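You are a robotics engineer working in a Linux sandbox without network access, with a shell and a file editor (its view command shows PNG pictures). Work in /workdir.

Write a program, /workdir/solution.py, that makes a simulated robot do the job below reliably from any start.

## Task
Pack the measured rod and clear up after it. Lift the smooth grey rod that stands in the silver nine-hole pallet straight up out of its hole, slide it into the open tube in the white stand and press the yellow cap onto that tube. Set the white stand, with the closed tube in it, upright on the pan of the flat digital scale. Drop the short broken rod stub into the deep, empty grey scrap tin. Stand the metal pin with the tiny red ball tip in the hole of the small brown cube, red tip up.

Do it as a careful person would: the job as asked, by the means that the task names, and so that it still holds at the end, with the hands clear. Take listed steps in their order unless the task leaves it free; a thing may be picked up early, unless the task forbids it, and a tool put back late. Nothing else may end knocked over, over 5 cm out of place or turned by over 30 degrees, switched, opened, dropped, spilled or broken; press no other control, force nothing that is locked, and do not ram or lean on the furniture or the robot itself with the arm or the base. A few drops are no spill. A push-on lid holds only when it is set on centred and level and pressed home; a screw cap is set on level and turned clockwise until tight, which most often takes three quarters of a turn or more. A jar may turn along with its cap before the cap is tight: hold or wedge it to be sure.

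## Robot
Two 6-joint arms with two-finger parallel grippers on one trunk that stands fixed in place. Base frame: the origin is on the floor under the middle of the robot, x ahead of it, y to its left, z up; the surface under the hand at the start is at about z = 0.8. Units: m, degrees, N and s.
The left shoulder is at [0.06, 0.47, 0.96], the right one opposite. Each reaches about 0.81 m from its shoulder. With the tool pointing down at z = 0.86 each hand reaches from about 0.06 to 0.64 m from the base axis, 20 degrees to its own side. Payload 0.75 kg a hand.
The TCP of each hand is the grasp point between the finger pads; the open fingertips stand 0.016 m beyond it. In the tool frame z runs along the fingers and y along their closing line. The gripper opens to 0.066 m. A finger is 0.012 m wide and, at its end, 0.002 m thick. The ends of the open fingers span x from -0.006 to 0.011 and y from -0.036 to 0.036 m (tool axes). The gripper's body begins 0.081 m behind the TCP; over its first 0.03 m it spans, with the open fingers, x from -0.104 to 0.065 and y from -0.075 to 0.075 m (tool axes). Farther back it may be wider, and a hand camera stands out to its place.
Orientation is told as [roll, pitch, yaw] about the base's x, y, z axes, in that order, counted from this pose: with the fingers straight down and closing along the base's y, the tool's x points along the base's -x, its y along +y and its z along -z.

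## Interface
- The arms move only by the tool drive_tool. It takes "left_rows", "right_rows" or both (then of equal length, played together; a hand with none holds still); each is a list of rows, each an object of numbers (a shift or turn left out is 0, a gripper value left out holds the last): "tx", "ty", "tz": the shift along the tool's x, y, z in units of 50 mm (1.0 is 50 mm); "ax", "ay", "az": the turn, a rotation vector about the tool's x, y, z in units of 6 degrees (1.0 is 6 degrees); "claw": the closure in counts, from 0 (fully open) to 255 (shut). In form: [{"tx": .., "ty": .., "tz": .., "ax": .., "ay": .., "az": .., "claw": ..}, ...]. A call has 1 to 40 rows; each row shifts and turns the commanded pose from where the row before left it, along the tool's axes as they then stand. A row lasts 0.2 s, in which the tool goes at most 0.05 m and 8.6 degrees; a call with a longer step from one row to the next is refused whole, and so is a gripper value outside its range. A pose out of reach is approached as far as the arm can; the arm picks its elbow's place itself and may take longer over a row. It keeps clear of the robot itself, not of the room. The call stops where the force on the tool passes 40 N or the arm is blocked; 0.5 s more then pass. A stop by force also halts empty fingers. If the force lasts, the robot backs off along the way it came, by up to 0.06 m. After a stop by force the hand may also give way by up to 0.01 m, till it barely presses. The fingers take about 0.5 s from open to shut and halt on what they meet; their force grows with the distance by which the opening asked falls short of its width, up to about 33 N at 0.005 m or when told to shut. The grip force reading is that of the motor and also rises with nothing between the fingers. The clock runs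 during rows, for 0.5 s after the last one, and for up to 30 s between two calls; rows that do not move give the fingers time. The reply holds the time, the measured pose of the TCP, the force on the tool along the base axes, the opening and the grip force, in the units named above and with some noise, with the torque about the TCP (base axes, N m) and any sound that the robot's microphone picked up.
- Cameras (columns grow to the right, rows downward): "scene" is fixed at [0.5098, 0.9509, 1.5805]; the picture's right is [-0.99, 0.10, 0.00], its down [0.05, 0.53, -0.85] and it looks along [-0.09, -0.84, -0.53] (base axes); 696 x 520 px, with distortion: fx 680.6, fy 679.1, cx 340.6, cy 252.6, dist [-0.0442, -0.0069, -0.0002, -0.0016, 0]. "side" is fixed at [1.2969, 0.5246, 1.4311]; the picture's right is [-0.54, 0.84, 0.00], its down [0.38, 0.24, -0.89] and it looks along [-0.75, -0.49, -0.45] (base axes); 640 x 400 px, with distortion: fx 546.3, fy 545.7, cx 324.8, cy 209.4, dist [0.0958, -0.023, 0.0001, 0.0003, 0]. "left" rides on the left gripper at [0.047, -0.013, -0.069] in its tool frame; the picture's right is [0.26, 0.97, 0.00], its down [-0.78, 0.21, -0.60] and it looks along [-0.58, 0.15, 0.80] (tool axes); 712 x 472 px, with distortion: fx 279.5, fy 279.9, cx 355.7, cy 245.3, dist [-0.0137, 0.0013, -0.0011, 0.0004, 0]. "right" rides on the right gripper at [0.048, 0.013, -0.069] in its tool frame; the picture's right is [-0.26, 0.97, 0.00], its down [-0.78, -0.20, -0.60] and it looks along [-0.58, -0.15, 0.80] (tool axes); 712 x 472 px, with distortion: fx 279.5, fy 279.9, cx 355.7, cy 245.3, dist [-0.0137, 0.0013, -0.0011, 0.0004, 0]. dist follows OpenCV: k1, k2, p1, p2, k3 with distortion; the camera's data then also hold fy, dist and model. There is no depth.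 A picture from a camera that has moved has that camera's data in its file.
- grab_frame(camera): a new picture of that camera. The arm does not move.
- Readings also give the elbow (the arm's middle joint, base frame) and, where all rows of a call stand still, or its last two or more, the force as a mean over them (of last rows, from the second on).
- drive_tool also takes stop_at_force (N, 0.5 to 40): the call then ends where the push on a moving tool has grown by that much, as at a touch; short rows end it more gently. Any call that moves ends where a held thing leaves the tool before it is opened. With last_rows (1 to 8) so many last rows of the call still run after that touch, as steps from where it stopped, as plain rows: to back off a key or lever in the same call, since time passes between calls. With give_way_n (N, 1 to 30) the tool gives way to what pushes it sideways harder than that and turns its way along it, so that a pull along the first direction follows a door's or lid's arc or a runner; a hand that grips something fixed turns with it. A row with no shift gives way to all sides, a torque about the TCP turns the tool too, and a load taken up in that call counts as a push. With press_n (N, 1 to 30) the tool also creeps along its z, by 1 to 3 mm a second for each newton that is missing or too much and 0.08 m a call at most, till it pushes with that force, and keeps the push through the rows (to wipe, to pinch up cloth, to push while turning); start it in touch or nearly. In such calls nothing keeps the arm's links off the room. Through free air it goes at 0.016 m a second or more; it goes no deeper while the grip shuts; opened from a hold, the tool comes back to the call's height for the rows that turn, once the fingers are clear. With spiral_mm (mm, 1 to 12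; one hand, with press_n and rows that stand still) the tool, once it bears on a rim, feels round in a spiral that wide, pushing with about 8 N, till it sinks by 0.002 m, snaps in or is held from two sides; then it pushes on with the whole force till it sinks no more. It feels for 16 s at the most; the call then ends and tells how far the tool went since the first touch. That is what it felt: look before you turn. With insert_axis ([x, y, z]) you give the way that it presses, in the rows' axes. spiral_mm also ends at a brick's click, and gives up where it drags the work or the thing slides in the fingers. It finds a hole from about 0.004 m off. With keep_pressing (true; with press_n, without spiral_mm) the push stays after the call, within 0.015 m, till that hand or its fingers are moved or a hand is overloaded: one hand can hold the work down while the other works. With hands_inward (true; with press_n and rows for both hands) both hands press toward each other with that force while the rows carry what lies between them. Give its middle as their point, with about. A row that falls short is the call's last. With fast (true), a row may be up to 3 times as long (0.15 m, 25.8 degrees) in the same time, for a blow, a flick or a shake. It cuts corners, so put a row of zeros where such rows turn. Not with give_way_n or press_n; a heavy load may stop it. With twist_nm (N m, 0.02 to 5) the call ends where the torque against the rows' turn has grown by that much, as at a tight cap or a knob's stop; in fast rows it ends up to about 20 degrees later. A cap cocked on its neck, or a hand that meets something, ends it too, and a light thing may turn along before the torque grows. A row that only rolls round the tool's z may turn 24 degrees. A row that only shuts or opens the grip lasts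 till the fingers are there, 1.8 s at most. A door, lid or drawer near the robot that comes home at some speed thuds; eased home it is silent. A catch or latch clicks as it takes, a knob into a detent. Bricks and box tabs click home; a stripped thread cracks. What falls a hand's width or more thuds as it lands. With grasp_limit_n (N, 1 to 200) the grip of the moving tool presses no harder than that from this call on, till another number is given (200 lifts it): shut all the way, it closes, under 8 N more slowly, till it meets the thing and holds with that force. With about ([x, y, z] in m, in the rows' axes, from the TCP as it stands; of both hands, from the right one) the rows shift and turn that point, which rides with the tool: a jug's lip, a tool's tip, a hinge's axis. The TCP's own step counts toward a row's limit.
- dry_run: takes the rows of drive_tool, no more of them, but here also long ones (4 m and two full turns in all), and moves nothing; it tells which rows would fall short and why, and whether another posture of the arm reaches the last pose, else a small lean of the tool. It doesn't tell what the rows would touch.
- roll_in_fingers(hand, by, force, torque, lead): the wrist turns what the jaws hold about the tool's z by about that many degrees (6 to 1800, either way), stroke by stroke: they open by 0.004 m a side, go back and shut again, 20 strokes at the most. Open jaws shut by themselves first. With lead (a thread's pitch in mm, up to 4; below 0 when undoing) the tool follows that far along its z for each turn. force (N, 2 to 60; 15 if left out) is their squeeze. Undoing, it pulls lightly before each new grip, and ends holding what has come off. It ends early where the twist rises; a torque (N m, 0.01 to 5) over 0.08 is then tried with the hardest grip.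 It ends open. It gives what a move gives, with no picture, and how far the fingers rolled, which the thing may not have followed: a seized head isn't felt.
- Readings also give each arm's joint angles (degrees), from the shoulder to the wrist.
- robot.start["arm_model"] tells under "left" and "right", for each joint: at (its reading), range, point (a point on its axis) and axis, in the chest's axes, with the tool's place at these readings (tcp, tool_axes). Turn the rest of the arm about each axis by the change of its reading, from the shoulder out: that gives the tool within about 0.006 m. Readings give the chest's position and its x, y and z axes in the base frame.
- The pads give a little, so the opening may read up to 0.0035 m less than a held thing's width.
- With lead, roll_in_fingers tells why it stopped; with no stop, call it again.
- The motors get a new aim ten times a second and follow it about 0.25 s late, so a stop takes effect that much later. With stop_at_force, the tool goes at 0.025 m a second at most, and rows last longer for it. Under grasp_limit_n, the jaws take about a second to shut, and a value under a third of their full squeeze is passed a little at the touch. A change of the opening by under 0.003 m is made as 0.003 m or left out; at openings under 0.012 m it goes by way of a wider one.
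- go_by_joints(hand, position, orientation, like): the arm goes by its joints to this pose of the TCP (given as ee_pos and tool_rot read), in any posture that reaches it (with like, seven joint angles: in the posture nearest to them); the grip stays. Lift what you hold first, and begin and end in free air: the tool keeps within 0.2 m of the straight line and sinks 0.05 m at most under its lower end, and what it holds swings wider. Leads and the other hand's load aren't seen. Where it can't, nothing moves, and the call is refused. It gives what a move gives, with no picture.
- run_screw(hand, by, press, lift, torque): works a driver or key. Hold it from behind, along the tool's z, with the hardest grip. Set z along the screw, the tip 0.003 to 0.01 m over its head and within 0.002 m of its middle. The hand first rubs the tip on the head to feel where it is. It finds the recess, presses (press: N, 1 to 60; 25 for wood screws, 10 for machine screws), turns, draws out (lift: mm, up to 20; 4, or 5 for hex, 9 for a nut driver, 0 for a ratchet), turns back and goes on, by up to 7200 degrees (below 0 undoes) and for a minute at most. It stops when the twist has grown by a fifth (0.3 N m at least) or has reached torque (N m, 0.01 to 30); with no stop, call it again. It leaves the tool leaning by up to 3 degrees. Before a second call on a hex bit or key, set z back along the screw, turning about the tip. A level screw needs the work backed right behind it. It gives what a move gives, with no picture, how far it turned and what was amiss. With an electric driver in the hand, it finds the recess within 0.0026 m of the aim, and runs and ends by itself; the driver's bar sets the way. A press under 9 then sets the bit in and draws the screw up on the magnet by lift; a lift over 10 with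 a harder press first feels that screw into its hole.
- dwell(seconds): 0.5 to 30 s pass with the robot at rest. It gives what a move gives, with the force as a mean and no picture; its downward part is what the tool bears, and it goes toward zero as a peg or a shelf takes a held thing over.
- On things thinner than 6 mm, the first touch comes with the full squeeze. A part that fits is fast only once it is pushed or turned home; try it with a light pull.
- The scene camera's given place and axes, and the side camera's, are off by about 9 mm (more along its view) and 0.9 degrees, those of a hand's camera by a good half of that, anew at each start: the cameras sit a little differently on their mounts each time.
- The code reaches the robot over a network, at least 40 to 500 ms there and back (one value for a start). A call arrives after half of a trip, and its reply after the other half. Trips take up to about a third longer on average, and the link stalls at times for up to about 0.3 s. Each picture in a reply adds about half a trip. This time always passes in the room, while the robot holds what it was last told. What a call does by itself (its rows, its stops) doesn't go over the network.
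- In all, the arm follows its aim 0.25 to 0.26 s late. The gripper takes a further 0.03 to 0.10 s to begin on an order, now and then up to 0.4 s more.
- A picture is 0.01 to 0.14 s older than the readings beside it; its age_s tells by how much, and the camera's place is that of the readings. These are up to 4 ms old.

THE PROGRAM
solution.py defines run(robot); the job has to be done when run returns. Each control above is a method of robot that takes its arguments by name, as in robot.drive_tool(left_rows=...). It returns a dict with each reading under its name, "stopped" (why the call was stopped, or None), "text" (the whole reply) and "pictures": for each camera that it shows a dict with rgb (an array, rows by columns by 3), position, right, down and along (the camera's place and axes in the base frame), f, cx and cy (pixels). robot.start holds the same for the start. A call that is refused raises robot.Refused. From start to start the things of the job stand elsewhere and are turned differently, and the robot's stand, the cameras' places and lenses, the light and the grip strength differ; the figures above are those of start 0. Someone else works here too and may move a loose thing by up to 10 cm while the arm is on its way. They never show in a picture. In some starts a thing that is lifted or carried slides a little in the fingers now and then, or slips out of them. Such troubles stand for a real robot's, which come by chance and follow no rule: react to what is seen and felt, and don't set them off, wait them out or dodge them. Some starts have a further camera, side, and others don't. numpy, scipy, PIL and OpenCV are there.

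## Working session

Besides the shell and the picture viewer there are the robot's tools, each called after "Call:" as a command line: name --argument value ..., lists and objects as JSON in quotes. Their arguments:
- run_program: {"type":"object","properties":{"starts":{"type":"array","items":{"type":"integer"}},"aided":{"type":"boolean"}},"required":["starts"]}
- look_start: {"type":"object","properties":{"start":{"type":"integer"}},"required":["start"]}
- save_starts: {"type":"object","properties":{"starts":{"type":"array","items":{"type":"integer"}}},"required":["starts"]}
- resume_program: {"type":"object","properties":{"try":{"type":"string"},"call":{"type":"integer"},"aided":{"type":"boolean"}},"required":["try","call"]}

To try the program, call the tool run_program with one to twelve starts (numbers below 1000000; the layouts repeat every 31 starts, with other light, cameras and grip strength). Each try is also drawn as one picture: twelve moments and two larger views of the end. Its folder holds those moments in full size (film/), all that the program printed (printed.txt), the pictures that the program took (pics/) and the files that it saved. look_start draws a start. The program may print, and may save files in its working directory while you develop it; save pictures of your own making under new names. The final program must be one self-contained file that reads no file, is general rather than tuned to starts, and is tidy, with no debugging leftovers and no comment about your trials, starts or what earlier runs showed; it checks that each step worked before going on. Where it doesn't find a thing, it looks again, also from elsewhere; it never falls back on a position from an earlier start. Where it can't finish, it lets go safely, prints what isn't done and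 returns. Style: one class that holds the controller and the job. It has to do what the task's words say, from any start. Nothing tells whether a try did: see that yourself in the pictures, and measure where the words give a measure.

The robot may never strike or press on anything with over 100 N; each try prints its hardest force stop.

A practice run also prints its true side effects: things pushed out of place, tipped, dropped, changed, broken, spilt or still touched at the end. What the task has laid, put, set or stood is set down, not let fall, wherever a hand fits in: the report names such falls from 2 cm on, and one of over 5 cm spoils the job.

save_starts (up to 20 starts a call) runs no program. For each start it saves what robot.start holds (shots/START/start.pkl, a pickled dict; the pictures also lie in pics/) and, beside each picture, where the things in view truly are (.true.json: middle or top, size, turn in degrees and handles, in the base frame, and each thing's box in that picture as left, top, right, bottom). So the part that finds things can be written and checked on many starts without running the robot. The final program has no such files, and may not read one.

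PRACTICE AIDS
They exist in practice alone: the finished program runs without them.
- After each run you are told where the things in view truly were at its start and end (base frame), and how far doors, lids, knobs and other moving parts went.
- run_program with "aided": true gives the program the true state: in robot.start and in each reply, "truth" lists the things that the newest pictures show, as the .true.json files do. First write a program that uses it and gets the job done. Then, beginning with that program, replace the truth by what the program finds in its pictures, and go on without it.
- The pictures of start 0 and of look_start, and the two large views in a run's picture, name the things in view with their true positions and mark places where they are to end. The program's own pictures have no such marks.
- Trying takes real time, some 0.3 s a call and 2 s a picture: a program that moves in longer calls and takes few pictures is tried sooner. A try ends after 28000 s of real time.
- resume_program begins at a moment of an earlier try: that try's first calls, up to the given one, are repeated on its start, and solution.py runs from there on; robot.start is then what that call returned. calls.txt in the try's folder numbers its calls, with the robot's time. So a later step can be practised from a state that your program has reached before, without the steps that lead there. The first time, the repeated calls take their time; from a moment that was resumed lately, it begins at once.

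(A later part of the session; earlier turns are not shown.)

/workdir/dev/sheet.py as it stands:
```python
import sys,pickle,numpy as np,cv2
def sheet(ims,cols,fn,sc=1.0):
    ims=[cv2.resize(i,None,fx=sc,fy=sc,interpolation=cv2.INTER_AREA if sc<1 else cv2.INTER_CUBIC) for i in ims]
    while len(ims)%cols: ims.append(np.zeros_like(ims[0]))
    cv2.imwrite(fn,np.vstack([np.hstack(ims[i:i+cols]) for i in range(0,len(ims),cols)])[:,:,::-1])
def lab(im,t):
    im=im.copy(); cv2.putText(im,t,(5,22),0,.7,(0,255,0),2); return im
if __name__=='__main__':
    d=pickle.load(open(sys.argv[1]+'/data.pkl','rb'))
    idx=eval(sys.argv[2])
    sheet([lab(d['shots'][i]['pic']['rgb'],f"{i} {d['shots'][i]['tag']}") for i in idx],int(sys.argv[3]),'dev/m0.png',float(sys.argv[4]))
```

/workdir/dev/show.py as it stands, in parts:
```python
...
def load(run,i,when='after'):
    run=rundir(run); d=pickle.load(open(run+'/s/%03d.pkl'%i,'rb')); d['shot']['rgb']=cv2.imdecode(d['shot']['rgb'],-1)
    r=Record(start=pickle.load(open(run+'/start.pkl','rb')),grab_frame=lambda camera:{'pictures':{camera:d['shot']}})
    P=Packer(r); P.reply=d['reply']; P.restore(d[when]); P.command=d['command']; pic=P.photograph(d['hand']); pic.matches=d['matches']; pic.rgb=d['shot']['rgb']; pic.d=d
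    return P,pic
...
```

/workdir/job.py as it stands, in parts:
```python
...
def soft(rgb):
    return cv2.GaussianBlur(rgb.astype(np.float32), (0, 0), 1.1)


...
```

Call:
run_program --starts '[44,47,52,56,57,69,63,64]' --aided true

```text
start 44: the program ran to its end; ended at 406 s after 295 calls; force stops 0; side effects: pallet rod is still touched; picture: runs/029_start44/film.png
truly, at the start (base frame, m): carbide rod blank middle [0.519, -0.385, 0.894], turned -180.0 degrees; yellow cap packing tube top [0.55, -0.258, 0.809], turned -180.0 degrees; packing tube middle [0.55, -0.258, 0.85], turned -180.0 degrees; tube stand middle [0.55, -0.258, 0.82], turned -180.0 degrees; flat digital scale pan top [0.588, -0.108, 0.818], turned -90.0 degrees; broken rod stub middle [0.391, -0.099, 0.815], turned 83.0 degrees; carbide scrap tin middle [0.383, -0.024, 0.838], turned -169.0 degrees; ruby tipped master pin middle [0.455, -0.389, 0.869], turned -180.0 degrees; master pin stand bore top [0.37, -0.308, 0.808], turned -180.0 degrees; aluminium rod pallet middle [0.482, -0.427, 0.833], turned -180.0 degrees; oil felt tin middle [0.38, 0.172, 0.808], turned -180.0 degrees; master pin stand middle [0.37, -0.308, 0.82], turned -180.0 degrees; machine hatch door middle [0.39, -0.645, 1.366], slid to 0.0 (shut 0.0, open 0.37); flat digital scale tare button middle [0.484, -0.163, 0.819], slid to -0.0 (shut 0.0, open 0.002); chuck jaw middle [0.35, -0.807, 1.145], slid to -0.0 (shut 0.0, open 0.003); tube cap middle [0.42, -0.238, 0.814], turned -180.0 degrees
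truly, at the end (base frame, m): carbide rod blank middle [0.549, -0.259, 0.958], turned 168.0 degrees; yellow cap packing tube top [0.549, -0.258, 0.809], turned 177.0 degrees; packing tube middle [0.549, -0.258, 0.85], turned 177.0 degrees; tube stand middle [0.55, -0.258, 0.82], turned -180.0 degrees; flat digital scale pan top [0.588, -0.108, 0.818], turned -90.0 degrees; broken rod stub middle [0.391, -0.099, 0.815], turned 83.0 degrees; carbide scrap tin middle [0.383, -0.024, 0.838], turned -169.0 degrees; ruby tipped master pin middle [0.454, -0.389, 0.869], turned 180.0 degrees; master pin stand bore top [0.37, -0.308, 0.808], turned -180.0 degrees; flat digital scale tare button middle [0.484, -0.163, 0.819], slid to -0.0 (shut 0.0, open 0.002); tube cap middle [0.42, -0.238, 0.814], turned -180.0 degrees; aluminium rod pallet middle [0.482, -0.427, 0.833], turned 180.0 degrees; flat digital scale middle [0.57, -0.108, 0.809], turned -90.0 degrees; master pin stand middle [0.37, -0.308, 0.82], turned -180.0 degrees; felt oiling block middle [0.39, 0.292, 0.812], turned -165.0 degrees; steel setting block middle [0.782, -0.132, 0.811], turned -180.0 degrees
truly, parts that move: machine hatch door slides from 0 (shut) to 370 (open) mm: 0 at the start, 0 to 0 on the way, 0 at the end; flat digital scale tare button slides from 0 (shut) to 2 (open) mm: -0 at the start, -0 to -0 on the way, -0 at the end; chuck jaw slides from 0 (shut) to 3 (open) mm: -0 at the start, -0 to -0 on the way, -0 at the end; ink pad lid turns from 0 (shut) to 180 (open) degrees: 180 at the start, 180 to 180 on the way, 180 at the end
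A+B+B+A+A+B-B-A+

start 47: the program ran to its end; ended at 455 s after 330 calls; force stops 0; side effects: pallet rod is still touched; picture: runs/029_start47/film.png
truly, at the start (base frame, m): carbide rod blank middle [0.519, -0.342, 0.894], turned 180.0 degrees; yellow cap packing tube top [0.55, -0.216, 0.809], turned 180.0 degrees; packing tube middle [0.55, -0.216, 0.85], turned 180.0 degrees; tube stand middle [0.55, -0.216, 0.82], turned 180.0 degrees; flat digital scale pan top [0.588, -0.066, 0.818], turned -90.0 degrees; broken rod stub middle [0.4, -0.02, 0.815], turned -151.0 degrees; carbide scrap tin middle [0.396, 0.09, 0.838], turned -85.0 degrees; ruby tipped master pin middle [0.455, -0.347, 0.869], turned 180.0 degrees; master pin stand bore top [0.37, -0.266, 0.808], turned 180.0 degrees; rubber stamp middle [0.4, 0.55, 0.839], turned -100.0 degrees; felt oiling block middle [0.39, 0.334, 0.812], turned -165.0 degrees; bench brush middle [0.617, 0.497, 0.822], turned -160.0 degrees; ink pad lid middle [0.415, 0.677, 0.803], turned to 180.0 degrees (shut 0.0, open 180.0); oil felt tin middle [0.38, 0.214, 0.808], turned 180.0 degrees; master pin stand middle [0.37, -0.266, 0.82], turned 180.0 degrees; ink pad middle [0.415, 0.749, 0.807], turned 180.0 degrees
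truly, at the end (base frame, m): carbide rod blank middle [0.548, -0.217, 0.956], turned 176.0 degrees; yellow cap packing tube top [0.55, -0.217, 0.809], turned 172.0 degrees; packing tube middle [0.55, -0.217, 0.85], turned 172.0 degrees; tube stand middle [0.55, -0.216, 0.82], turned 180.0 degrees; flat digital scale pan top [0.588, -0.066, 0.818], turned -90.0 degrees; broken rod stub middle [0.4, -0.02, 0.815], turned -151.0 degrees; carbide scrap tin middle [0.396, 0.09, 0.838], turned -85.0 degrees; ruby tipped master pin middle [0.454, -0.347, 0.869], turned 180.0 degrees; master pin stand bore top [0.37, -0.266, 0.808], turned 180.0 degrees; flat digital scale tare button middle [0.484, -0.121, 0.819], slid to -0.0 (shut 0.0, open 0.002); tube cap middle [0.42, -0.196, 0.814], turned 180.0 degrees; aluminium rod pallet middle [0.482, -0.384, 0.833], turned 180.0 degrees; flat digital scale middle [0.57, -0.066, 0.809], turned -90.0 degrees; master pin stand middle [0.37, -0.266, 0.82], turned 180.0 degrees; rubber stamp middle [0.4, 0.55, 0.839], turned -100.0 degrees; steel setting block middle [0.782, -0.132, 0.811], turned 180.0 degrees
truly, parts that move: ink pad lid turns from 0 (shut) to 180 (open) degrees: 180 at the start, 180 to 180 on the way, 180 at the end; flat digital scale tare button slides from 0 (shut) to 2 (open) mm: -0 at the start, -0 to -0 on the way, -0 at the end; machine hatch door slides from 0 (shut) to 370 (open) mm: 0 at the start, 0 to 0 on the way, 0 at the end
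A+B+B+A-A+B+B+A+

start 52: the program ran to its end; ended at 410 s after 299 calls; force stops 0; side effects: pallet rod is still touched; picture: runs/029_start52/film.png
truly, at the start (base frame, m): carbide rod blank middle [0.519, -0.363, 0.894], turned 180.0 degrees; yellow cap packing tube top [0.55, -0.237, 0.809], turned 180.0 degrees; packing tube middle [0.55, -0.237, 0.85], turned 180.0 degrees; tube stand middle [0.55, -0.237, 0.82], turned 180.0 degrees; flat digital scale pan top [0.588, -0.087, 0.818], turned -90.0 degrees; broken rod stub middle [0.389, -0.003, 0.815], turned 41.0 degrees; carbide scrap tin middle [0.477, 0.081, 0.838], turned 86.0 degrees; ruby tipped master pin middle [0.455, -0.368, 0.869], turned 180.0 degrees; master pin stand bore top [0.37, -0.287, 0.808], turned 180.0 degrees; master pin stand middle [0.37, -0.287, 0.82], turned 180.0 degrees; tube cap middle [0.42, -0.217, 0.814], turned 180.0 degrees; oil felt tin middle [0.38, 0.193, 0.808], turned 180.0 degrees; aluminium rod pallet middle [0.482, -0.405, 0.833], turned 180.0 degrees; flat digital scale tare button middle [0.484, -0.142, 0.819], slid to -0.0 (shut 0.0, open 0.002); felt oiling block middle [0.39, 0.313, 0.812], turned -165.0 degrees; flat digital scale middle [0.57, -0.087, 0.809], turned -90.0 degrees
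truly, at the end (base frame, m): carbide rod blank middle [0.551, -0.237, 0.955], turned -180.0 degrees; yellow cap packing tube top [0.549, -0.237, 0.809], turned 179.0 degrees; packing tube middle [0.549, -0.237, 0.85], turned 179.0 degrees; tube stand middle [0.55, -0.237, 0.82], turned 180.0 degrees; flat digital scale pan top [0.588, -0.087, 0.818], turned -90.0 degrees; broken rod stub middle [0.389, -0.003, 0.815], turned 41.0 degrees; carbide scrap tin middle [0.477, 0.081, 0.838], turned 86.0 degrees; ruby tipped master pin middle [0.454, -0.368, 0.869], turned 180.0 degrees; master pin stand bore top [0.37, -0.287, 0.808], turned 180.0 degrees; flat digital scale tare button middle [0.484, -0.142, 0.819], slid to -0.0 (shut 0.0, open 0.002); tube cap middle [0.42, -0.217, 0.814], turned 180.0 degrees; flat digital scale middle [0.57, -0.087, 0.809], turned -90.0 degrees; aluminium rod pallet middle [0.482, -0.405, 0.833], turned 180.0 degrees; master pin stand middle [0.37, -0.287, 0.82], turned 180.0 degrees; rubber stamp middle [0.4, 0.5, 0.839], turned -100.0 degrees; steel setting block middle [0.782, -0.182, 0.811], turned 180.0 degrees
truly, parts that move: flat digital scale tare button slides from 0 (shut) to 2 (open) mm: -0 at the start, -0 to -0 on the way, -0 at the end; ink pad lid turns from 0 (shut) to 180 (open) degrees: 180 at the start, 180 to 180 on the way, 180 at the end
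A+B+B+A+A+B+B+A+

start 56: the program ran to its end; ended at 508 s after 301 calls; force stops 0; side effects: pallet rod is still touched; picture: runs/029_start56/film.png
truly, at the start (base frame, m): carbide rod blank middle [0.469, -0.201, 0.894], turned 180.0 degrees; yellow cap packing tube top [0.5, -0.075, 0.809], turned 180.0 degrees; packing tube middle [0.5, -0.075, 0.85], turned 180.0 degrees; tube stand middle [0.5, -0.075, 0.82], turned 180.0 degrees; flat digital scale pan top [0.538, 0.075, 0.818], turned -90.0 degrees; broken rod stub middle [0.348, 0.113, 0.815], turned -156.0 degrees; carbide scrap tin middle [0.348, 0.243, 0.838], turned -161.0 degrees; ruby tipped master pin middle [0.405, -0.206, 0.869], turned 180.0 degrees; master pin stand bore top [0.32, -0.125, 0.808], turned 180.0 degrees; tube cap middle [0.37, -0.055, 0.814], turned 180.0 degrees; flat digital scale tare button middle [0.434, 0.02, 0.819], slid to -0.0 (shut 0.0, open 0.002); master pin stand middle [0.32, -0.125, 0.82], turned 180.0 degrees; aluminium rod pallet middle [0.432, -0.243, 0.833], turned 180.0 degrees; flat digital scale middle [0.52, 0.075, 0.809], turned -90.0 degrees; oil felt tin middle [0.33, 0.355, 0.808], turned 180.0 degrees
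truly, at the end (base frame, m): carbide rod blank middle [0.499, -0.075, 0.968], turned -177.0 degrees; yellow cap packing tube top [0.5, -0.075, 0.809], turned -179.0 degrees; packing tube middle [0.5, -0.075, 0.85], turned -179.0 degrees; tube stand middle [0.5, -0.075, 0.82], turned 180.0 degrees; flat digital scale pan top [0.538, 0.075, 0.818], turned -90.0 degrees; broken rod stub middle [0.348, 0.113, 0.815], turned -156.0 degrees; carbide scrap tin middle [0.348, 0.243, 0.838], turned -161.0 degrees; ruby tipped master pin middle [0.404, -0.206, 0.869], turned 180.0 degrees; master pin stand bore top [0.32, -0.125, 0.808], turned 180.0 degrees; flat digital scale tare button middle [0.434, 0.02, 0.819], slid to -0.0 (shut 0.0, open 0.002); tube cap middle [0.37, -0.055, 0.814], turned 180.0 degrees; aluminium rod pallet middle [0.432, -0.243, 0.833], turned 180.0 degrees; flat digital scale middle [0.52, 0.075, 0.809], turned -90.0 degrees; master pin stand middle [0.32, -0.125, 0.82], turned 180.0 degrees; felt oiling block middle [0.34, 0.475, 0.812], turned -165.0 degrees; oil felt tin middle [0.33, 0.355, 0.808], turned 180.0 degrees
truly, parts that move: flat digital scale tare button slides from 0 (shut) to 2 (open) mm: -0 at the start, -0 to -0 on the way, -0 at the end; machine hatch door slides from 0 (shut) to 370 (open) mm: 0 at the start, 0 to 0 on the way, 0 at the end; ink pad lid turns from 0 (shut) to 180 (open) degrees: 180 at the start, 180 to 180 on the way, 180 at the end; measuring spindle turns from 0 (shut) to 360 (open) degrees: 0 at the start, 0 to 0 on the way, 0 at the end
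B-A-A+B-B+A-A+B-

start 57: the program ran to its end; ended at 460 s after 295 calls; force stops 15, the hardest at 40 N; side effects: pallet rod is still touched; picture: runs/029_start57/film.png
truly, at the start (base frame, m): carbide rod blank middle [0.569, -0.34, 0.894], turned 180.0 degrees; yellow cap packing tube top [0.6, -0.214, 0.809], turned 180.0 degrees; packing tube middle [0.6, -0.214, 0.85], turned 180.0 degrees; tube stand middle [0.6, -0.214, 0.82], turned 180.0 degrees; flat digital scale pan top [0.638, -0.064, 0.818], turned -90.0 degrees; broken rod stub middle [0.422, 0.042, 0.815], turned 81.0 degrees; carbide scrap tin middle [0.489, 0.102, 0.838], turned -81.0 degrees; ruby tipped master pin middle [0.505, -0.345, 0.869], turned 180.0 degrees; master pin stand bore top [0.42, -0.264, 0.808], turned 180.0 degrees; master pin stand middle [0.42, -0.264, 0.82], turned 180.0 degrees; oil felt tin middle [0.43, 0.216, 0.808], turned 180.0 degrees; tube cap middle [0.47, -0.194, 0.814], turned 180.0 degrees; flat digital scale tare button middle [0.534, -0.119, 0.819], slid to -0.0 (shut 0.0, open 0.002); aluminium rod pallet middle [0.532, -0.382, 0.833], turned 180.0 degrees; flat digital scale middle [0.62, -0.064, 0.809], turned -90.0 degrees; felt oiling block middle [0.44, 0.336, 0.812], turned -165.0 degrees
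truly, at the end (base frame, m): carbide rod blank middle [0.6, -0.215, 0.969], turned -160.0 degrees; yellow cap packing tube top [0.6, -0.214, 0.809], turned -175.0 degrees; packing tube middle [0.6, -0.214, 0.85], turned -175.0 degrees; tube stand middle [0.6, -0.214, 0.82], turned 180.0 degrees; flat digital scale pan top [0.638, -0.064, 0.818], turned -90.0 degrees; broken rod stub middle [0.422, 0.042, 0.815], turned 81.0 degrees; carbide scrap tin middle [0.489, 0.102, 0.838], turned -81.0 degrees; ruby tipped master pin middle [0.504, -0.345, 0.869], turned 180.0 degrees; master pin stand bore top [0.42, -0.264, 0.808], turned 180.0 degrees; flat digital scale tare button middle [0.534, -0.119, 0.819], slid to -0.0 (shut 0.0, open 0.002); tube cap middle [0.47, -0.194, 0.814], turned 180.0 degrees; aluminium rod pallet middle [0.532, -0.382, 0.833], turned 180.0 degrees; flat digital scale middle [0.62, -0.064, 0.809], turned -90.0 degrees; master pin stand middle [0.42, -0.264, 0.82], turned 180.0 degrees; steel setting block middle [0.832, -0.132, 0.811], turned 180.0 degrees; rubber stamp middle [0.45, 0.55, 0.839], turned -100.0 degrees
truly, parts that move: flat digital scale tare button slides from 0 (shut) to 2 (open) mm: -0 at the start, -0 to -0 on the way, -0 at the end; ink pad lid turns from 0 (shut) to 180 (open) degrees: 180 at the start, 180 to 180 on the way, 180 at the end; machine hatch door slides from 0 (shut) to 370 (open) mm: 0 at the start, 0 to 0 on the way, 0 at the end
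B-A-A-B+B-A-A-B-

start 69: the program ran to its end; ended at 476 s after 307 calls; force stops 0; side effects: pallet rod is still touched; picture: runs/029_start69/film.png
truly, at the start (base frame, m): carbide rod blank middle [0.569, -0.217, 0.894], turned 180.0 degrees; yellow cap packing tube top [0.6, -0.091, 0.809], turned 180.0 degrees; packing tube middle [0.6, -0.091, 0.85], turned 180.0 degrees; tube stand middle [0.6, -0.091, 0.82], turned 180.0 degrees; flat digital scale pan top [0.638, 0.059, 0.818], turned -90.0 degrees; broken rod stub middle [0.509, -0.059, 0.815], turned -53.0 degrees; carbide scrap tin middle [0.427, 0.215, 0.838], turned -166.0 degrees; ruby tipped master pin middle [0.505, -0.222, 0.869], turned 180.0 degrees; master pin stand bore top [0.42, -0.141, 0.808], turned 180.0 degrees; master pin stand middle [0.42, -0.141, 0.82], turned 180.0 degrees; tube cap middle [0.47, -0.071, 0.814], turned 180.0 degrees; aluminium rod pallet middle [0.532, -0.259, 0.833], turned 180.0 degrees; flat digital scale tare button middle [0.534, 0.004, 0.819], slid to -0.0 (shut 0.0, open 0.002); oil felt tin middle [0.43, 0.339, 0.808], turned 180.0 degrees; flat digital scale middle [0.62, 0.059, 0.809], turned -90.0 degrees
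truly, at the end (base frame, m): carbide rod blank middle [0.602, -0.091, 0.967], turned 174.0 degrees; yellow cap packing tube top [0.599, -0.092, 0.809], turned 178.0 degrees; packing tube middle [0.599, -0.092, 0.85], turned 178.0 degrees; tube stand middle [0.6, -0.091, 0.82], turned 180.0 degrees; flat digital scale pan top [0.638, 0.059, 0.818], turned -90.0 degrees; broken rod stub middle [0.509, -0.059, 0.815], turned -53.0 degrees; carbide scrap tin middle [0.427, 0.215, 0.838], turned -166.0 degrees; ruby tipped master pin middle [0.504, -0.222, 0.869], turned 180.0 degrees; master pin stand bore top [0.42, -0.141, 0.808], turned 180.0 degrees; flat digital scale tare button middle [0.534, 0.004, 0.819], slid to -0.0 (shut 0.0, open 0.002); tube cap middle [0.47, -0.071, 0.814], turned 180.0 degrees; aluminium rod pallet middle [0.532, -0.259, 0.833], turned 180.0 degrees; flat digital scale middle [0.62, 0.059, 0.809], turned -90.0 degrees; master pin stand middle [0.42, -0.141, 0.82], turned 180.0 degrees; felt oiling block middle [0.44, 0.459, 0.812], turned -165.0 degrees; steel setting block middle [0.832, -0.132, 0.811], turned 180.0 degrees
truly, parts that move: flat digital scale tare button slides from 0 (shut) to 2 (open) mm: -0 at the start, -0 to -0 on the way, -0 at the end; ink pad lid turns from 0 (shut) to 180 (open) degrees: 180 at the start, 180 to 180 on the way, 180 at the end; machine hatch door slides from 0 (shut) to 370 (open) mm: 0 at the start, 0 to 0 on the way, 0 at the end
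A-B+B-A+A+B-B-A-

start 63: the program ran to its end; ended at 439 s after 287 calls; force stops 0; side effects: pallet rod is still touched; picture: runs/029_start63/film.png
truly, at the start (base frame, m): carbide rod blank middle [0.519, -0.372, 0.894], turned 180.0 degrees; yellow cap packing tube top [0.55, -0.246, 0.809], turned 180.0 degrees; packing tube middle [0.55, -0.246, 0.85], turned 180.0 degrees; tube stand middle [0.55, -0.246, 0.82], turned 180.0 degrees; flat digital scale pan top [0.588, -0.096, 0.818], turned -90.0 degrees; broken rod stub middle [0.399, -0.08, 0.815], turned -129.0 degrees; carbide scrap tin middle [0.386, 0.009, 0.838], turned -11.0 degrees; ruby tipped master pin middle [0.455, -0.377, 0.869], turned 180.0 degrees; master pin stand bore top [0.37, -0.296, 0.808], turned 180.0 degrees; rubber stamp middle [0.4, 0.55, 0.839], turned -100.0 degrees; felt oiling block middle [0.39, 0.304, 0.812], turned -165.0 degrees; bench brush middle [0.617, 0.497, 0.822], turned -160.0 degrees; ink pad lid middle [0.415, 0.677, 0.803], turned to 180.0 degrees (shut 0.0, open 180.0); ink pad middle [0.415, 0.749, 0.807], turned 180.0 degrees; oil felt tin middle [0.38, 0.184, 0.808], turned 180.0 degrees; marker pen middle [0.65, 0.64, 0.809], turned -168.0 degrees
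truly, at the end (base frame, m): carbide rod blank middle [0.55, -0.247, 0.954], turned -179.0 degrees; yellow cap packing tube top [0.55, -0.246, 0.809], turned 180.0 degrees; packing tube middle [0.55, -0.246, 0.85], turned 180.0 degrees; tube stand middle [0.55, -0.246, 0.82], turned 180.0 degrees; flat digital scale pan top [0.588, -0.096, 0.818], turned -90.0 degrees; broken rod stub middle [0.399, -0.08, 0.815], turned -129.0 degrees; carbide scrap tin middle [0.386, 0.009, 0.838], turned -11.0 degrees; ruby tipped master pin middle [0.454, -0.377, 0.869], turned 180.0 degrees; master pin stand bore top [0.37, -0.296, 0.808], turned 180.0 degrees; flat digital scale tare button middle [0.484, -0.151, 0.819], slid to -0.0 (shut 0.0, open 0.002); tube cap middle [0.42, -0.226, 0.814], turned 180.0 degrees; aluminium rod pallet middle [0.482, -0.414, 0.833], turned 180.0 degrees; flat digital scale middle [0.57, -0.096, 0.809], turned -90.0 degrees; master pin stand middle [0.37, -0.296, 0.82], turned 180.0 degrees; rubber stamp middle [0.4, 0.55, 0.839], turned -100.0 degrees; felt oiling block middle [0.39, 0.304, 0.812], turned -165.0 degrees
truly, parts that move: ink pad lid turns from 0 (shut) to 180 (open) degrees: 180 at the start, 180 to 180 on the way, 180 at the end; machine hatch door slides from 0 (shut) to 370 (open) mm: 0 at the start, 0 to 0 on the way, 0 at the end; flat digital scale tare button slides from 0 (shut) to 2 (open) mm: -0 at the start, -0 to -0 on the way, -0 at the end; chuck jaw slides from 0 (shut) to 3 (open) mm: -0 at the start, -0 to -0 on the way, -0 at the end
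A+B+B+A+A+B+B+A+

start 64: the program ran to its end; ended at 748 s after 259 calls; force stops 0; side effects: pallet rod is still touched; picture: runs/029_start64/film.png
truly, at the start (base frame, m): carbide rod blank middle [0.5, -0.326, 0.894], turned 180.0 degrees; yellow cap packing tube top [0.531, -0.2, 0.809], turned 180.0 degrees; packing tube middle [0.531, -0.2, 0.85], turned 180.0 degrees; tube stand middle [0.531, -0.2, 0.82], turned 180.0 degrees; flat digital scale pan top [0.569, -0.05, 0.818], turned -90.0 degrees; broken rod stub middle [0.353, -0.013, 0.815], turned 133.0 degrees; carbide scrap tin middle [0.49, 0.124, 0.838], turned 64.0 degrees; ruby tipped master pin middle [0.436, -0.331, 0.869], turned 180.0 degrees; master pin stand bore top [0.351, -0.25, 0.808], turned 180.0 degrees; master pin stand middle [0.351, -0.25, 0.82], turned 180.0 degrees; flat digital scale tare button middle [0.465, -0.105, 0.819], slid to -0.0 (shut 0.0, open 0.002); tube cap middle [0.401, -0.18, 0.814], turned 180.0 degrees; aluminium rod pallet middle [0.463, -0.368, 0.833], turned 180.0 degrees; oil felt tin middle [0.361, 0.23, 0.808], turned 180.0 degrees; flat digital scale middle [0.551, -0.05, 0.809], turned -90.0 degrees; felt oiling block middle [0.371, 0.35, 0.812], turned -165.0 degrees
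truly, at the end (base frame, m): carbide rod blank middle [0.498, -0.209, 0.921], turned 175.0 degrees; yellow cap packing tube top [0.531, -0.2, 0.809], turned 156.0 degrees; packing tube middle [0.531, -0.2, 0.85], turned 156.0 degrees; tube stand middle [0.531, -0.2, 0.82], turned 180.0 degrees; flat digital scale pan top [0.569, -0.05, 0.818], turned -90.0 degrees; broken rod stub middle [0.353, -0.013, 0.815], turned 133.0 degrees; carbide scrap tin middle [0.49, 0.124, 0.838], turned 64.0 degrees; ruby tipped master pin middle [0.435, -0.331, 0.869], turned 180.0 degrees; master pin stand bore top [0.351, -0.25, 0.808], turned 180.0 degrees; tube cap middle [0.401, -0.18, 0.814], turned 180.0 degrees; flat digital scale tare button middle [0.465, -0.105, 0.819], slid to -0.0 (shut 0.0, open 0.002); aluminium rod pallet middle [0.463, -0.368, 0.833], turned 180.0 degrees; master pin stand middle [0.351, -0.25, 0.82], turned 180.0 degrees; flat digital scale middle [0.551, -0.05, 0.809], turned -90.0 degrees; rubber stamp middle [0.35, 0.5, 0.839], turned -100.0 degrees; felt oiling block middle [0.371, 0.35, 0.812], turned -165.0 degrees
truly, parts that move: flat digital scale tare button slides from 0 (shut) to 2 (open) mm: -0 at the start, -0 to -0 on the way, -0 at the end; ink pad lid turns from 0 (shut) to 180 (open) degrees: 180 at the start, 180 to 180 on the way, 180 at the end; spare key turns from 0 (shut) to 360 (open) degrees: 0 at the start, 0 to 0 on the way, 0 at the end; log-in key turns from 0 (shut) to 90 (open) degrees: 90 at the start, 90 to 90 on the way, 90 at the end; measure start button slides from 0 (shut) to 3 (open) mm: -0 at the start, -0 to -0 on the way, -0 at the end
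B?A?A?B?B?A?A?B?
```

```bash
cd /workdir/dev; W=200 ./lg 29_64 0 100 | grep -v ' \. [rl] ' | head -70
```

```text
0 > survey
4 PIC 1 r 
4 > find pallet
4 < find True 
4 > calibrate right
6 PIC 2 r pallet 0.73 
9 PIC 3 r pallet 0.92 
11 PIC 4 r pallet 0.92 
13 PIC 5 r pallet 0.96 
15 PIC 6 r pallet 0.89 
17 PIC 7 r pallet 0.90 
19 PIC 8 r 
21 PIC 9 r 
23 PIC 10 r 
25 PIC 11 r 
25 > find scale
25 < find True 
25 > find stand
25 < find True 
25 > find cube
25 < find True 
25 > find tin
25 < find True 
25 > find cap
25 < find True 
25 > find tube
25 < find True 
25 > find rod
25 < find True 
25 > find pin
25 < find True 
25 > find stub
25 < find True 
25 > calibrate right
27 PIC 12 r pallet 1.00 scale 0.97 stand 0.97 cube 1.00 cap 0.88 tube 0.96 pin 0.82 
29 PIC 13 r scale 0.88 stand 1.00 cube 0.94 cap 0.87 
31 PIC 14 r pallet 0.97 scale 0.83 cube 0.97 cap 0.73 rod 0.81 pin 0.78 
34 PIC 15 l scale 1.00 stand 0.85 cube 0.93 tin 1.00 cap 0.80 tube 0.73 
34 > calibrate left
36 PIC 16 l scale 1.00 tin 0.88 stub 0.93 
38 PIC 17 l scale 1.00 tin 0.91 stub 0.93 
40 PIC 18 l tin 0.97 
40 ROUTE B
40 > plan rod
40 JOINTS plan rod r 2.4 h84 g34 rel25 roll-0 1s
40 > pick rod 26
43 PIC 19 r scale 1.00 stand 1.00 tube 0.86 rod 0.93 
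43 > steer right
44 > slide right 8
47 < slide 2.7 
48 PIC 20 r scale 0.93 stand 0.97 pallet 0.92 rod 0.92 
48 > slide right 3
52 < slide 0.0 
54 PIC 21 r pallet 0.91 scale 0.95 stand 0.99 rod 0.83 | rod in hand [36.9 0.3 80.0] ax [24.9 0.0]
54 > slide right 7
59 < slide 1.2 
59 < pick right 
59 JOINTS pick rod [ 17 7 104 7 43 -16]
61 PIC 22 r scale 1.00 stand 1.00 tube 0.52 rod 0.93 | rod in hand [36.0 0.1 80.4] ax [24.3 0.1]
61 > relocate tube
61 > confirm tube
63 PIC 23 r scale 1.00 tin 0.76 rod 0.95 stand 0.96 | rod in hand [36.0 0.1 80.5] ax [24.3 0.2]
65 PIC 24 r scale 1.00 cap 0.87 rod 0.96 stub 0.93 stand 0.97 | rod in hand [35.9 0.1 80.6] ax [24.4 0.2]
67 PIC 25 r pallet 0.94 scale 1.00 rod 0.96 pin 0.91 stand 1.00 | rod in hand [36.0 0.1 80.6] ax [24.4 0.2]
67 < confirm False
67 > confirm stand
69 PIC 26 r scale 0.95 rod 0.94 stand 0.97 | rod in hand [36.0 0.1 80.6] ax [24.4 0.2]
69 < confirm True
69 > search tube
71 PIC 27 r scale 0.97 stand 1.00 rod 0.20 stub 0.96 | rod in hand [36.0 0.0 80.7] ax [24.4 0.1]
```

```bash
cd /workdir/dev; W=200 ./lg 29_64 69 140 | grep -v ' \. [rl] ' | cut -c1-150 | head -60; ./py show.py "29_64:22,23,24,25" 2 1 >/dev/null
```

```text
69 PIC 26 r scale 0.95 rod 0.94 stand 0.97 | rod in hand [36.0 0.1 80.6] ax [24.4 0.2]
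69 < confirm True
69 > search tube
71 PIC 27 r scale 0.97 stand 1.00 rod 0.20 stub 0.96 | rod in hand [36.0 0.0 80.7] ax [24.4 0.1]
74 PIC 28 r pallet 0.84 stand 0.90 rod 0.24 pin 0.85 | rod in hand [36.0 0.0 80.7] ax [24.4 0.1]
76 PIC 29 r scale 1.00 stand 1.00 rod 0.25 | rod in hand [36.0 0.0 80.7] ax [24.4 0.1]
78 PIC 30 r pallet 0.89 cube 1.00 rod 0.28 pin 0.86 | rod in hand [36.0 0.0 80.7] ax [24.4 0.1]
78 > find tube
78 < find False 
80 PIC 31 r scale 0.97 stand 0.94 rod 0.19 stub 1.00 | rod in hand [36.0 0.0 80.7] ax [24.4 0.1]
82 PIC 32 r scale 1.00 rod 0.19 stub 0.94 | rod in hand [36.0 0.0 80.7] ax [24.4 0.1]
84 PIC 33 r pallet 0.91 cap 0.80 rod 0.24 | rod in hand [36.0 0.0 80.7] ax [24.4 0.1]
84 > find tube
84 < find True 
86 PIC 34 r scale 1.00 tin 0.68 rod 0.25 stand 0.96 | rod in hand [35.9 0.0 80.7] ax [24.4 0.1]
88 PIC 35 r scale 1.00 cap 0.86 rod 0.24 stub 0.93 stand 0.97 | rod in hand [35.9 0.0 80.7] ax [24.4 0.1]
90 PIC 36 r pallet 0.95 scale 1.00 rod 0.21 pin 0.87 stand 1.00 | rod in hand [35.9 0.0 80.7] ax [24.4 0.1]
92 PIC 37 r tin 0.83 rod 0.25 | rod in hand [36.0 0.0 80.8] ax [24.4 0.1]
95 PIC 38 r rod 0.36 pin 0.44 | rod in hand [36.0 0.0 80.8] ax [24.4 0.1]
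97 PIC 39 r scale 1.00 stand 0.92 rod 0.18 | rod in hand [36.0 0.0 80.7] ax [24.4 0.1]
99 PIC 40 r pallet 0.93 scale 0.90 stand 0.92 rod 0.24 | rod in hand [36.0 0.0 80.7] ax [24.4 0.1]
99 > find tube
99 < find True 
101 PIC 41 r scale 1.00 tin 0.62 rod 0.15 stand 0.96 | rod in hand [36.0 0.0 80.7] ax [24.4 0.1]
103 PIC 42 r scale 1.00 cap 0.81 rod 0.18 stub 0.93 stand 0.97 | rod in hand [36.0 0.0 80.7] ax [24.4 0.1]
105 PIC 43 r pallet 0.95 scale 1.00 rod 0.19 pin 0.86 stand 1.00 | rod in hand [36.0 0.0 80.8] ax [24.4 0.1]
107 PIC 44 r scale 1.00 stand 0.94 tin 0.90 cap 0.71 rod 0.19 | rod in hand [36.0 0.0 80.7] ax [24.4 0.1]
109 PIC 45 r rod 0.33 | rod in hand [36.0 0.0 80.7] ax [24.4 0.1]
111 PIC 46 r pallet 1.00 rod 0.16 | rod in hand [36.0 0.0 80.7] ax [24.4 0.1]
113 PIC 47 r pallet 1.00 cube 0.95 cap 0.83 rod 0.17 | rod in hand [36.0 0.0 80.7] ax [24.4 0.1]
115 PIC 48 r scale 1.00 tin 0.90 rod 0.43 | rod in hand [36.0 0.0 80.7] ax [24.4 0.1]
115 > find tube
115 < find True 
117 PIC 49 r scale 1.00 tin 0.63 rod 0.17 stand 0.96 | rod in hand [36.0 0.0 80.7] ax [24.4 0.1]
119 PIC 50 r scale 1.00 cap 0.79 rod 0.22 stub 0.93 stand 0.97 | rod in hand [36.0 0.0 80.7] ax [24.4 0.1]
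121 PIC 51 r pallet 0.95 scale 1.00 rod 0.20 pin 0.83 stand 1.00 | rod in hand [36.0 0.0 80.7] ax [24.4 0.1]
121 > find tube
121 < find True 
123 PIC 52 r scale 1.00 tin 0.69 rod 0.20 stand 0.97 | rod in hand [36.0 0.0 80.7] ax [24.4 0.1]
125 PIC 53 r scale 1.00 cap 0.90 rod 0.26 stub 0.89 stand 0.97 | rod in hand [36.0 0.0 80.7] ax [24.4 0.1]
127 PIC 54 r pallet 0.95 scale 1.00 rod 0.22 pin 0.88 stand 1.00 | rod in hand [36.0 0.0 80.7] ax [24.4 0.1]
127 SETBACK the tube was not found
127 ROUTE A
129 PIC 55 r scale 1.00 tin 0.80 stand 0.93 rod 0.87 | rod in hand [21.7 0.1 92.7] ax [12.9 0.1]
129 > relocate tube
129 > confirm tube
131 PIC 56 r scale 1.00 tin 0.79 rod 0.94 stand 0.95 | rod in hand [21.6 0.1 93.0] ax [12.9 0.1]
133 PIC 57 r scale 1.00 cap 0.97 rod 0.91 stub 0.93 stand 0.97 | rod in hand [21.5 0.2 93.2] ax [13.0 0.0]
135 PIC 58 r pallet 0.95 scale 1.00 rod 0.94 pin 0.93 stand 1.00 | rod in hand [21.5 0.2 93.3] ax [13.0 -0.0]
135 < confirm False
135 > confirm stand
137 PIC 59 r scale 0.97 rod 0.91 stand 0.97 | rod in hand [21.5 0.2 93.3] ax [13.0 -0.0]
137 < confirm True
137 > search tube
139 PIC 60 r scale 0.84 stand 1.00 cube 0.96 cap 0.67 rod 0.90 | rod in hand [21.5 0.1 93.5] ax [13.1 -0.0]
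```

View /workdir/dev/m0.png

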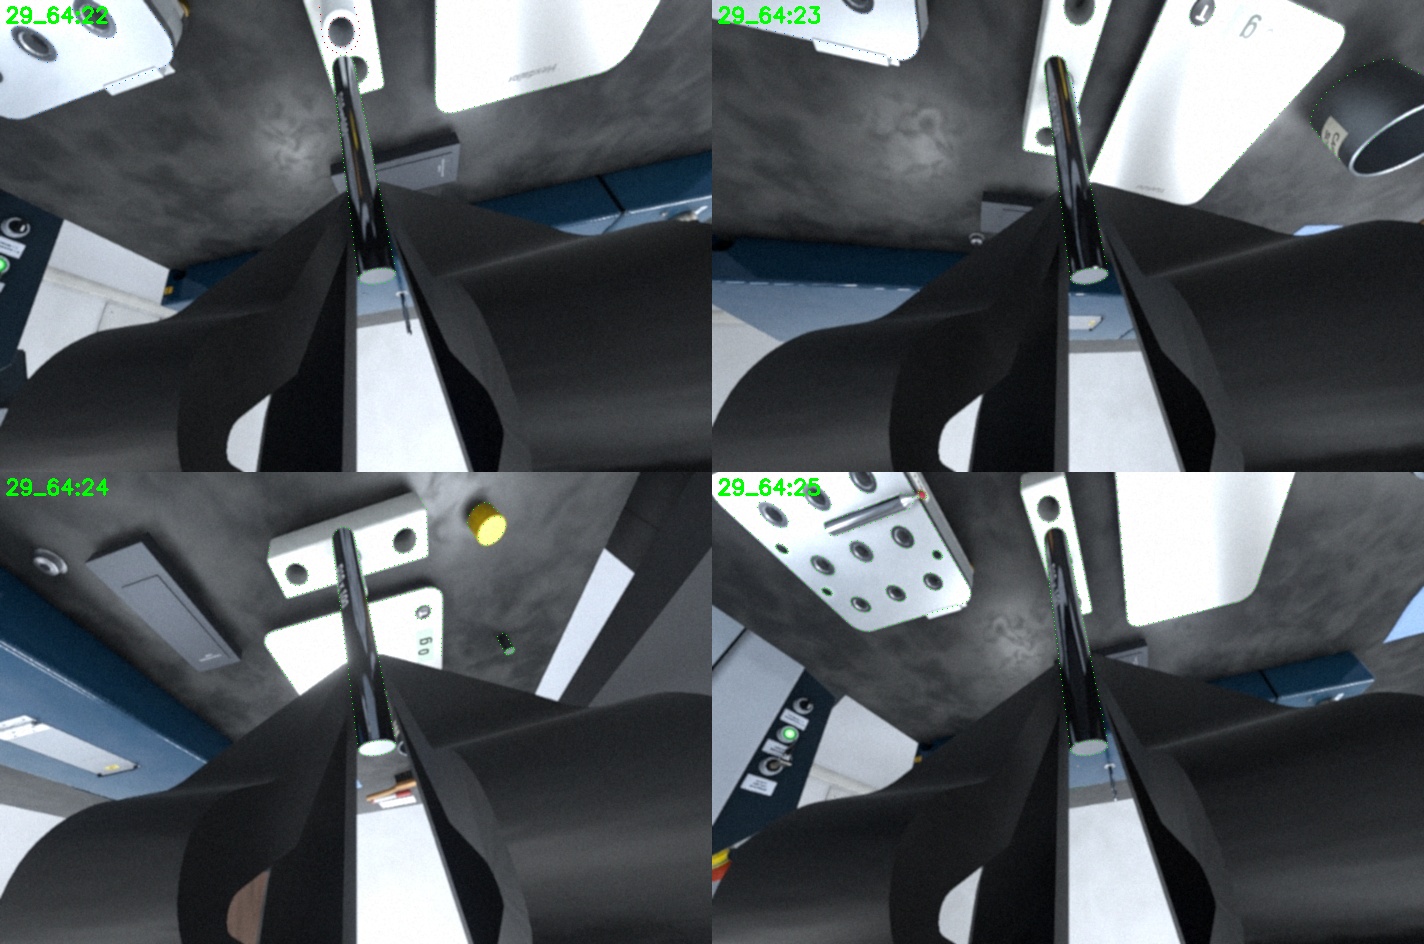

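```bash
cd /workdir/dev; cat show.py | head -40; cat > /tmp/t.py <<'EOF'
from show import *
P,p=load('29_64',22)
print(p.rgb[20,310:375:3].T)
print(p.rgb[60,440:640:10].T)
import glob,os
for d in sorted(glob.glob('/workdir/runs/02[48]_*'))+sorted(glob.glob('/workdir/runs/029_*6[34]')):
    run='%d_%s'%(int(d.split('/')[-1][:3]),d.split('start')[1]); P,p=load(run,12,); g=soft(p.rgb).mean(2)
    print(run,np.percentile(g,[10,50,90,99]).round(), '%.1f'%p.grain, end=' | ')
EOF
PYTHONPATH=. ./py /tmp/t.py; echo; W=170 ./lg 29_57 40 300 | grep -E 'STOP|ROUTE|< enter|SETB|PIC' | cut -c1-150 | head -70
```

```text
"show.py run 'pic list' cols scale [crop x0,y0,x1,y1] [raw]"
from ov import *
import pickle,glob
from sheet import sheet,lab
def rundir(r):
    a,b=r.split('_'); return '/workdir/runs/%03d_start%s'%(int(a),b)
def load(run,i,when='after'):
    run=rundir(run); d=pickle.load(open(run+'/s/%03d.pkl'%i,'rb')); d['shot']['rgb']=cv2.imdecode(d['shot']['rgb'],-1)
    r=Record(start=pickle.load(open(run+'/start.pkl','rb')),grab_frame=lambda camera:{'pictures':{camera:d['shot']}})
    P=Packer(r); P.reply=d['reply']; P.restore(d[when]); P.command=d['command']; pic=P.photograph(d['hand']); pic.matches=d['matches']; pic.rgb=d['shot']['rgb']; pic.d=d
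    return P,pic
if __name__=='__main__':
    import os; os.system('rm -f /workdir/dev/m0.png')
    ims=[]; z=float(sys.argv[3]); crop=eval(sys.argv[4]) if len(sys.argv)>4 else None
    for spec in sys.argv[1].split():
        run,idx=spec.split(':'); idx=eval(idx)
        for i in ([idx] if isinstance(idx,int) else idx):
            P,pic=load(run,i); im=overlay(P,pic,pic.rgb,z,[] if len(sys.argv)>5 else None)
            if crop: im=im[int(crop[1]*z):int(crop[3]*z),int(crop[0]*z):int(crop[2]*z)]
            ims.append(lab(im,'%s:%d'%(run,i)))
    sheet(ims,int(sys.argv[2]),'/workdir/dev/m0.png')
def with_album(P,run):
    n=0
    for l in open(rundir(run)+'/log.txt'):
        if '> pack_rod' in l: break
        if ' PIC ' in l: n=int(l.split()[2])
    P.album=[load(run,i)[1] for i in range(1,n+1)]; Q=load(run,n)[0]; P.homes={k:Q.middle(k) for k in Q.known()}

42 PIC 19 r scale 1.00 stand 0.94 tube 0.92 rod 0.94 
49 PIC 20 r stand 0.99 tube 0.86 pallet 0.93 rod 0.94 
55 PIC 21 r pallet 0.93 stand 1.00 tube 0.86 rod 0.95 | rod in hand [42.8 -0.1 76.0] ax [30.4 0.2]
62 PIC 22 r scale 1.00 tube 0.74 rod 0.88 | rod in hand [42.4 -0.1 76.2] ax [30.1 0.1]
70 PIC 23 r scale 1.00 stand 1.00 tube 0.82 rod 0.86 | rod in hand [42.3 -0.1 76.4] ax [30.0 0.1]
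87 PIC 24 r scale 1.00 stand 0.88 tube 0.86 rod 0.68 | rod in hand [42.3 -0.1 76.4] ax [30.0 0.1]
93 PIC 25 r scale 1.00 stand 0.98 tube 0.81 rod 0.84 | rod in hand [33.9 0.3 80.6] ax [23.6 -0.2]
93 < enter False 
93 ROUTE A
95 PIC 26 r scale 1.00 stand 1.00 tube 0.77 rod 0.92 | rod in hand [34.1 0.4 80.5] ax [23.7 -0.3]
103 PIC 27 r scale 1.00 stand 1.00 tube 0.82 rod 0.85 | rod in hand [34.1 0.5 80.5] ax [23.8 -0.3]
122 PIC 28 r scale 1.00 stand 0.97 tube 0.95 rod 0.85 | rod in hand [34.1 0.5 80.6] ax [23.7 -0.4]
129 PIC 29 r scale 1.00 stand 1.00 tube 0.78 rod 0.89 | rod in hand [26.4 0.5 83.5] ax [17.9 -0.4]
129 < enter False 
129 ROUTE A
131 PIC 30 r scale 1.00 stand 1.00 tube 0.81 rod 0.95 | rod in hand [26.3 0.5 83.4] ax [17.8 -0.4]
140 PIC 31 r scale 1.00 stand 0.97 tube 0.93 rod 0.94 | rod in hand [26.3 0.5 83.4] ax [17.8 -0.4]
160 PIC 32 r scale 0.99 stand 0.97 tube 0.82 rod 0.91 | rod in hand [20.4 0.4 84.8] ax [13.0 -0.4]
168 PIC 33 r scale 1.00 stand 1.00 tube 0.85 rod 0.86 | rod in hand [20.3 0.5 84.5] ax [13.0 -0.4]
168 < enter False 
168 ROUTE B
170 PIC 34 r scale 0.94 stand 1.00 tube 0.75 rod 0.90 | rod in hand [20.2 0.5 84.5] ax [12.9 -0.4]
176 STOPPED stopped in row 3 (right hand): the force on the tool passed its limit at 40 N (the readings are from after the stop); the commanded pose i
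177 PIC 35 r scale 0.84 stand 1.00 tube 0.92 rod 0.92 | rod in hand [20.2 0.4 84.5] ax [12.9 -0.4]
192 PIC 36 r scale 0.93 stand 1.00 tube 0.86 rod 0.95 | rod in hand [20.3 0.4 84.5] ax [12.9 -0.4]
192 < enter True 
199 ROUTE B
200 STOPPED stopped in row 4 (right hand): the force on the tool passed its limit at 40 N (the readings are from after the stop); the commanded pose i
201 STOPPED stopped in row 4 (right hand): the force on the tool passed its limit at 40 N (the readings are from after the stop); the commanded pose i
202 STOPPED stopped in row 6 (right hand): the force on the tool passed its limit at 40 N (the readings are from after the stop); the commanded pose i
203 STOPPED stopped in row 4 (right hand): the force on the tool passed its limit at 40 N (the readings are from after the stop); the commanded pose i
205 PIC 37 r scale 0.85 stand 1.00 tube 0.81 rod 0.97 | rod in hand [22.0 0.4 83.9] ax [14.1 -0.4]
206 STOPPED stopped in row 2 (right hand): the force on the tool passed its limit at 40 N (the readings are from after the stop); the commanded pose i
207 STOPPED stopped in row 2 (right hand): the force on the tool passed its limit at 40 N (the readings are from after the stop); the commanded pose i
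208 PIC 38 r scale 0.80 stand 0.99 tube 0.89 rod 0.82 | rod in hand [21.9 0.4 83.9] ax [14.0 -0.4]
220 PIC 39 r stand 1.00 tube 0.86 rod 0.94 | rod in hand [22.0 0.3 83.8] ax [14.0 -0.3]
229 PIC 40 r scale 1.00 stand 1.00 tube 0.75 rod 0.84 | rod in hand [22.0 0.3 83.8] ax [14.0 -0.3]
229 < enter False 
229 ROUTE A
230 STOPPED stopped in row 5 (right hand): the force on the tool passed its limit at 40 N (the readings are from after the stop); the commanded pose i
232 PIC 41 r scale 1.00 stand 1.00 tube 0.80 rod 0.86 | rod in hand [21.9 0.3 83.8] ax [14.0 -0.3]
233 STOPPED stopped in row 2 (right hand): the force on the tool passed its limit at 40 N (the readings are from after the stop); the commanded pose i
237 PIC 42 r scale 1.00 stand 1.00 tube 0.87 rod 0.82 | rod in hand [21.9 0.3 83.8] ax [14.0 -0.3]
252 PIC 43 r stand 1.00 tube 0.87 rod 0.94 | rod in hand [21.9 0.3 83.8] ax [14.0 -0.3]
259 PIC 44 r scale 1.00 stand 1.00 tube 0.78 rod 0.95 | rod in hand [19.7 0.1 84.2] ax [12.6 -0.2]
259 < enter False 
259 ROUTE A
261 PIC 45 r scale 0.89 stand 1.00 tube 0.88 rod 0.92 | rod in hand [19.8 0.0 84.3] ax [12.7 -0.1]
262 STOPPED stopped in row 2 (right hand): the force on the tool passed its limit at 40 N (the readings are from after the stop); the commanded pose i
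266 PIC 46 r scale 0.94 stand 1.00 tube 0.95 rod 0.91 | rod in hand [19.7 -0.0 84.3] ax [12.7 -0.1]
267 STOPPED stopped in row 2 (right hand): the force on the tool passed its limit at 40 N (the readings are from after the stop); the commanded pose i
268 PIC 47 r scale 0.84 stand 1.00 tube 0.85 rod 0.91 | rod in hand [19.7 -0.0 84.4] ax [12.8 -0.1]
273 PIC 48 r scale 1.00 stand 1.00 tube 0.85 rod 0.94 | rod in hand [19.7 -0.0 84.4] ax [12.8 -0.1]
273 < enter False 
273 ROUTE B
274 STOPPED stopped in row 5 (right hand): the force on the tool passed its limit at 40 N (the readings are from after the stop); the commanded pose i
275 STOPPED stopped in row 3 (right hand): the force on the tool passed its limit at 40 N (the readings are from after the stop); the commanded pose i
276 STOPPED stopped in row 6 (right hand): the force on the tool passed its limit at 40 N (the readings are from after the stop); the commanded pose i
278 PIC 49 r scale 0.94 stand 1.00 tube 0.88 rod 0.94 | rod in hand [19.7 -0.0 84.4] ax [12.8 -0.1]
280 STOPPED stopped in row 2 (right hand): the force on the tool passed its limit at 40 N (the readings are from after the stop); the commanded pose i
286 PIC 50 r scale 0.89 stand 1.00 tube 0.82 rod 0.94 | rod in hand [19.7 -0.0 84.4] ax [12.8 -0.1]
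291 PIC 51 r scale 1.00 stand 1.00 tube 0.96 rod 0.93 | rod in hand [19.7 -0.0 84.5] ax [12.8 -0.1]
295 PIC 52 r scale 1.00 stand 1.00 tube 0.75 rod 0.95 | rod in hand [19.7 -0.0 84.5] ax [12.8 -0.1]
295 < enter False Traceback (most recent call last):
  File "/tmp/t.py", line 1, in <module>
    from show import *
  File "/workdir/dev/show.py", line 2, in <module>
    from ov import *
  File "/workdir/dev/ov.py", line 2, in <module>
    import job; from job import *
    ^^^^^^^^^^
  File "/workdir/job.py", line 14, in <module>
    import cv2
ModuleNotFoundError: No module named 'cv2'
```

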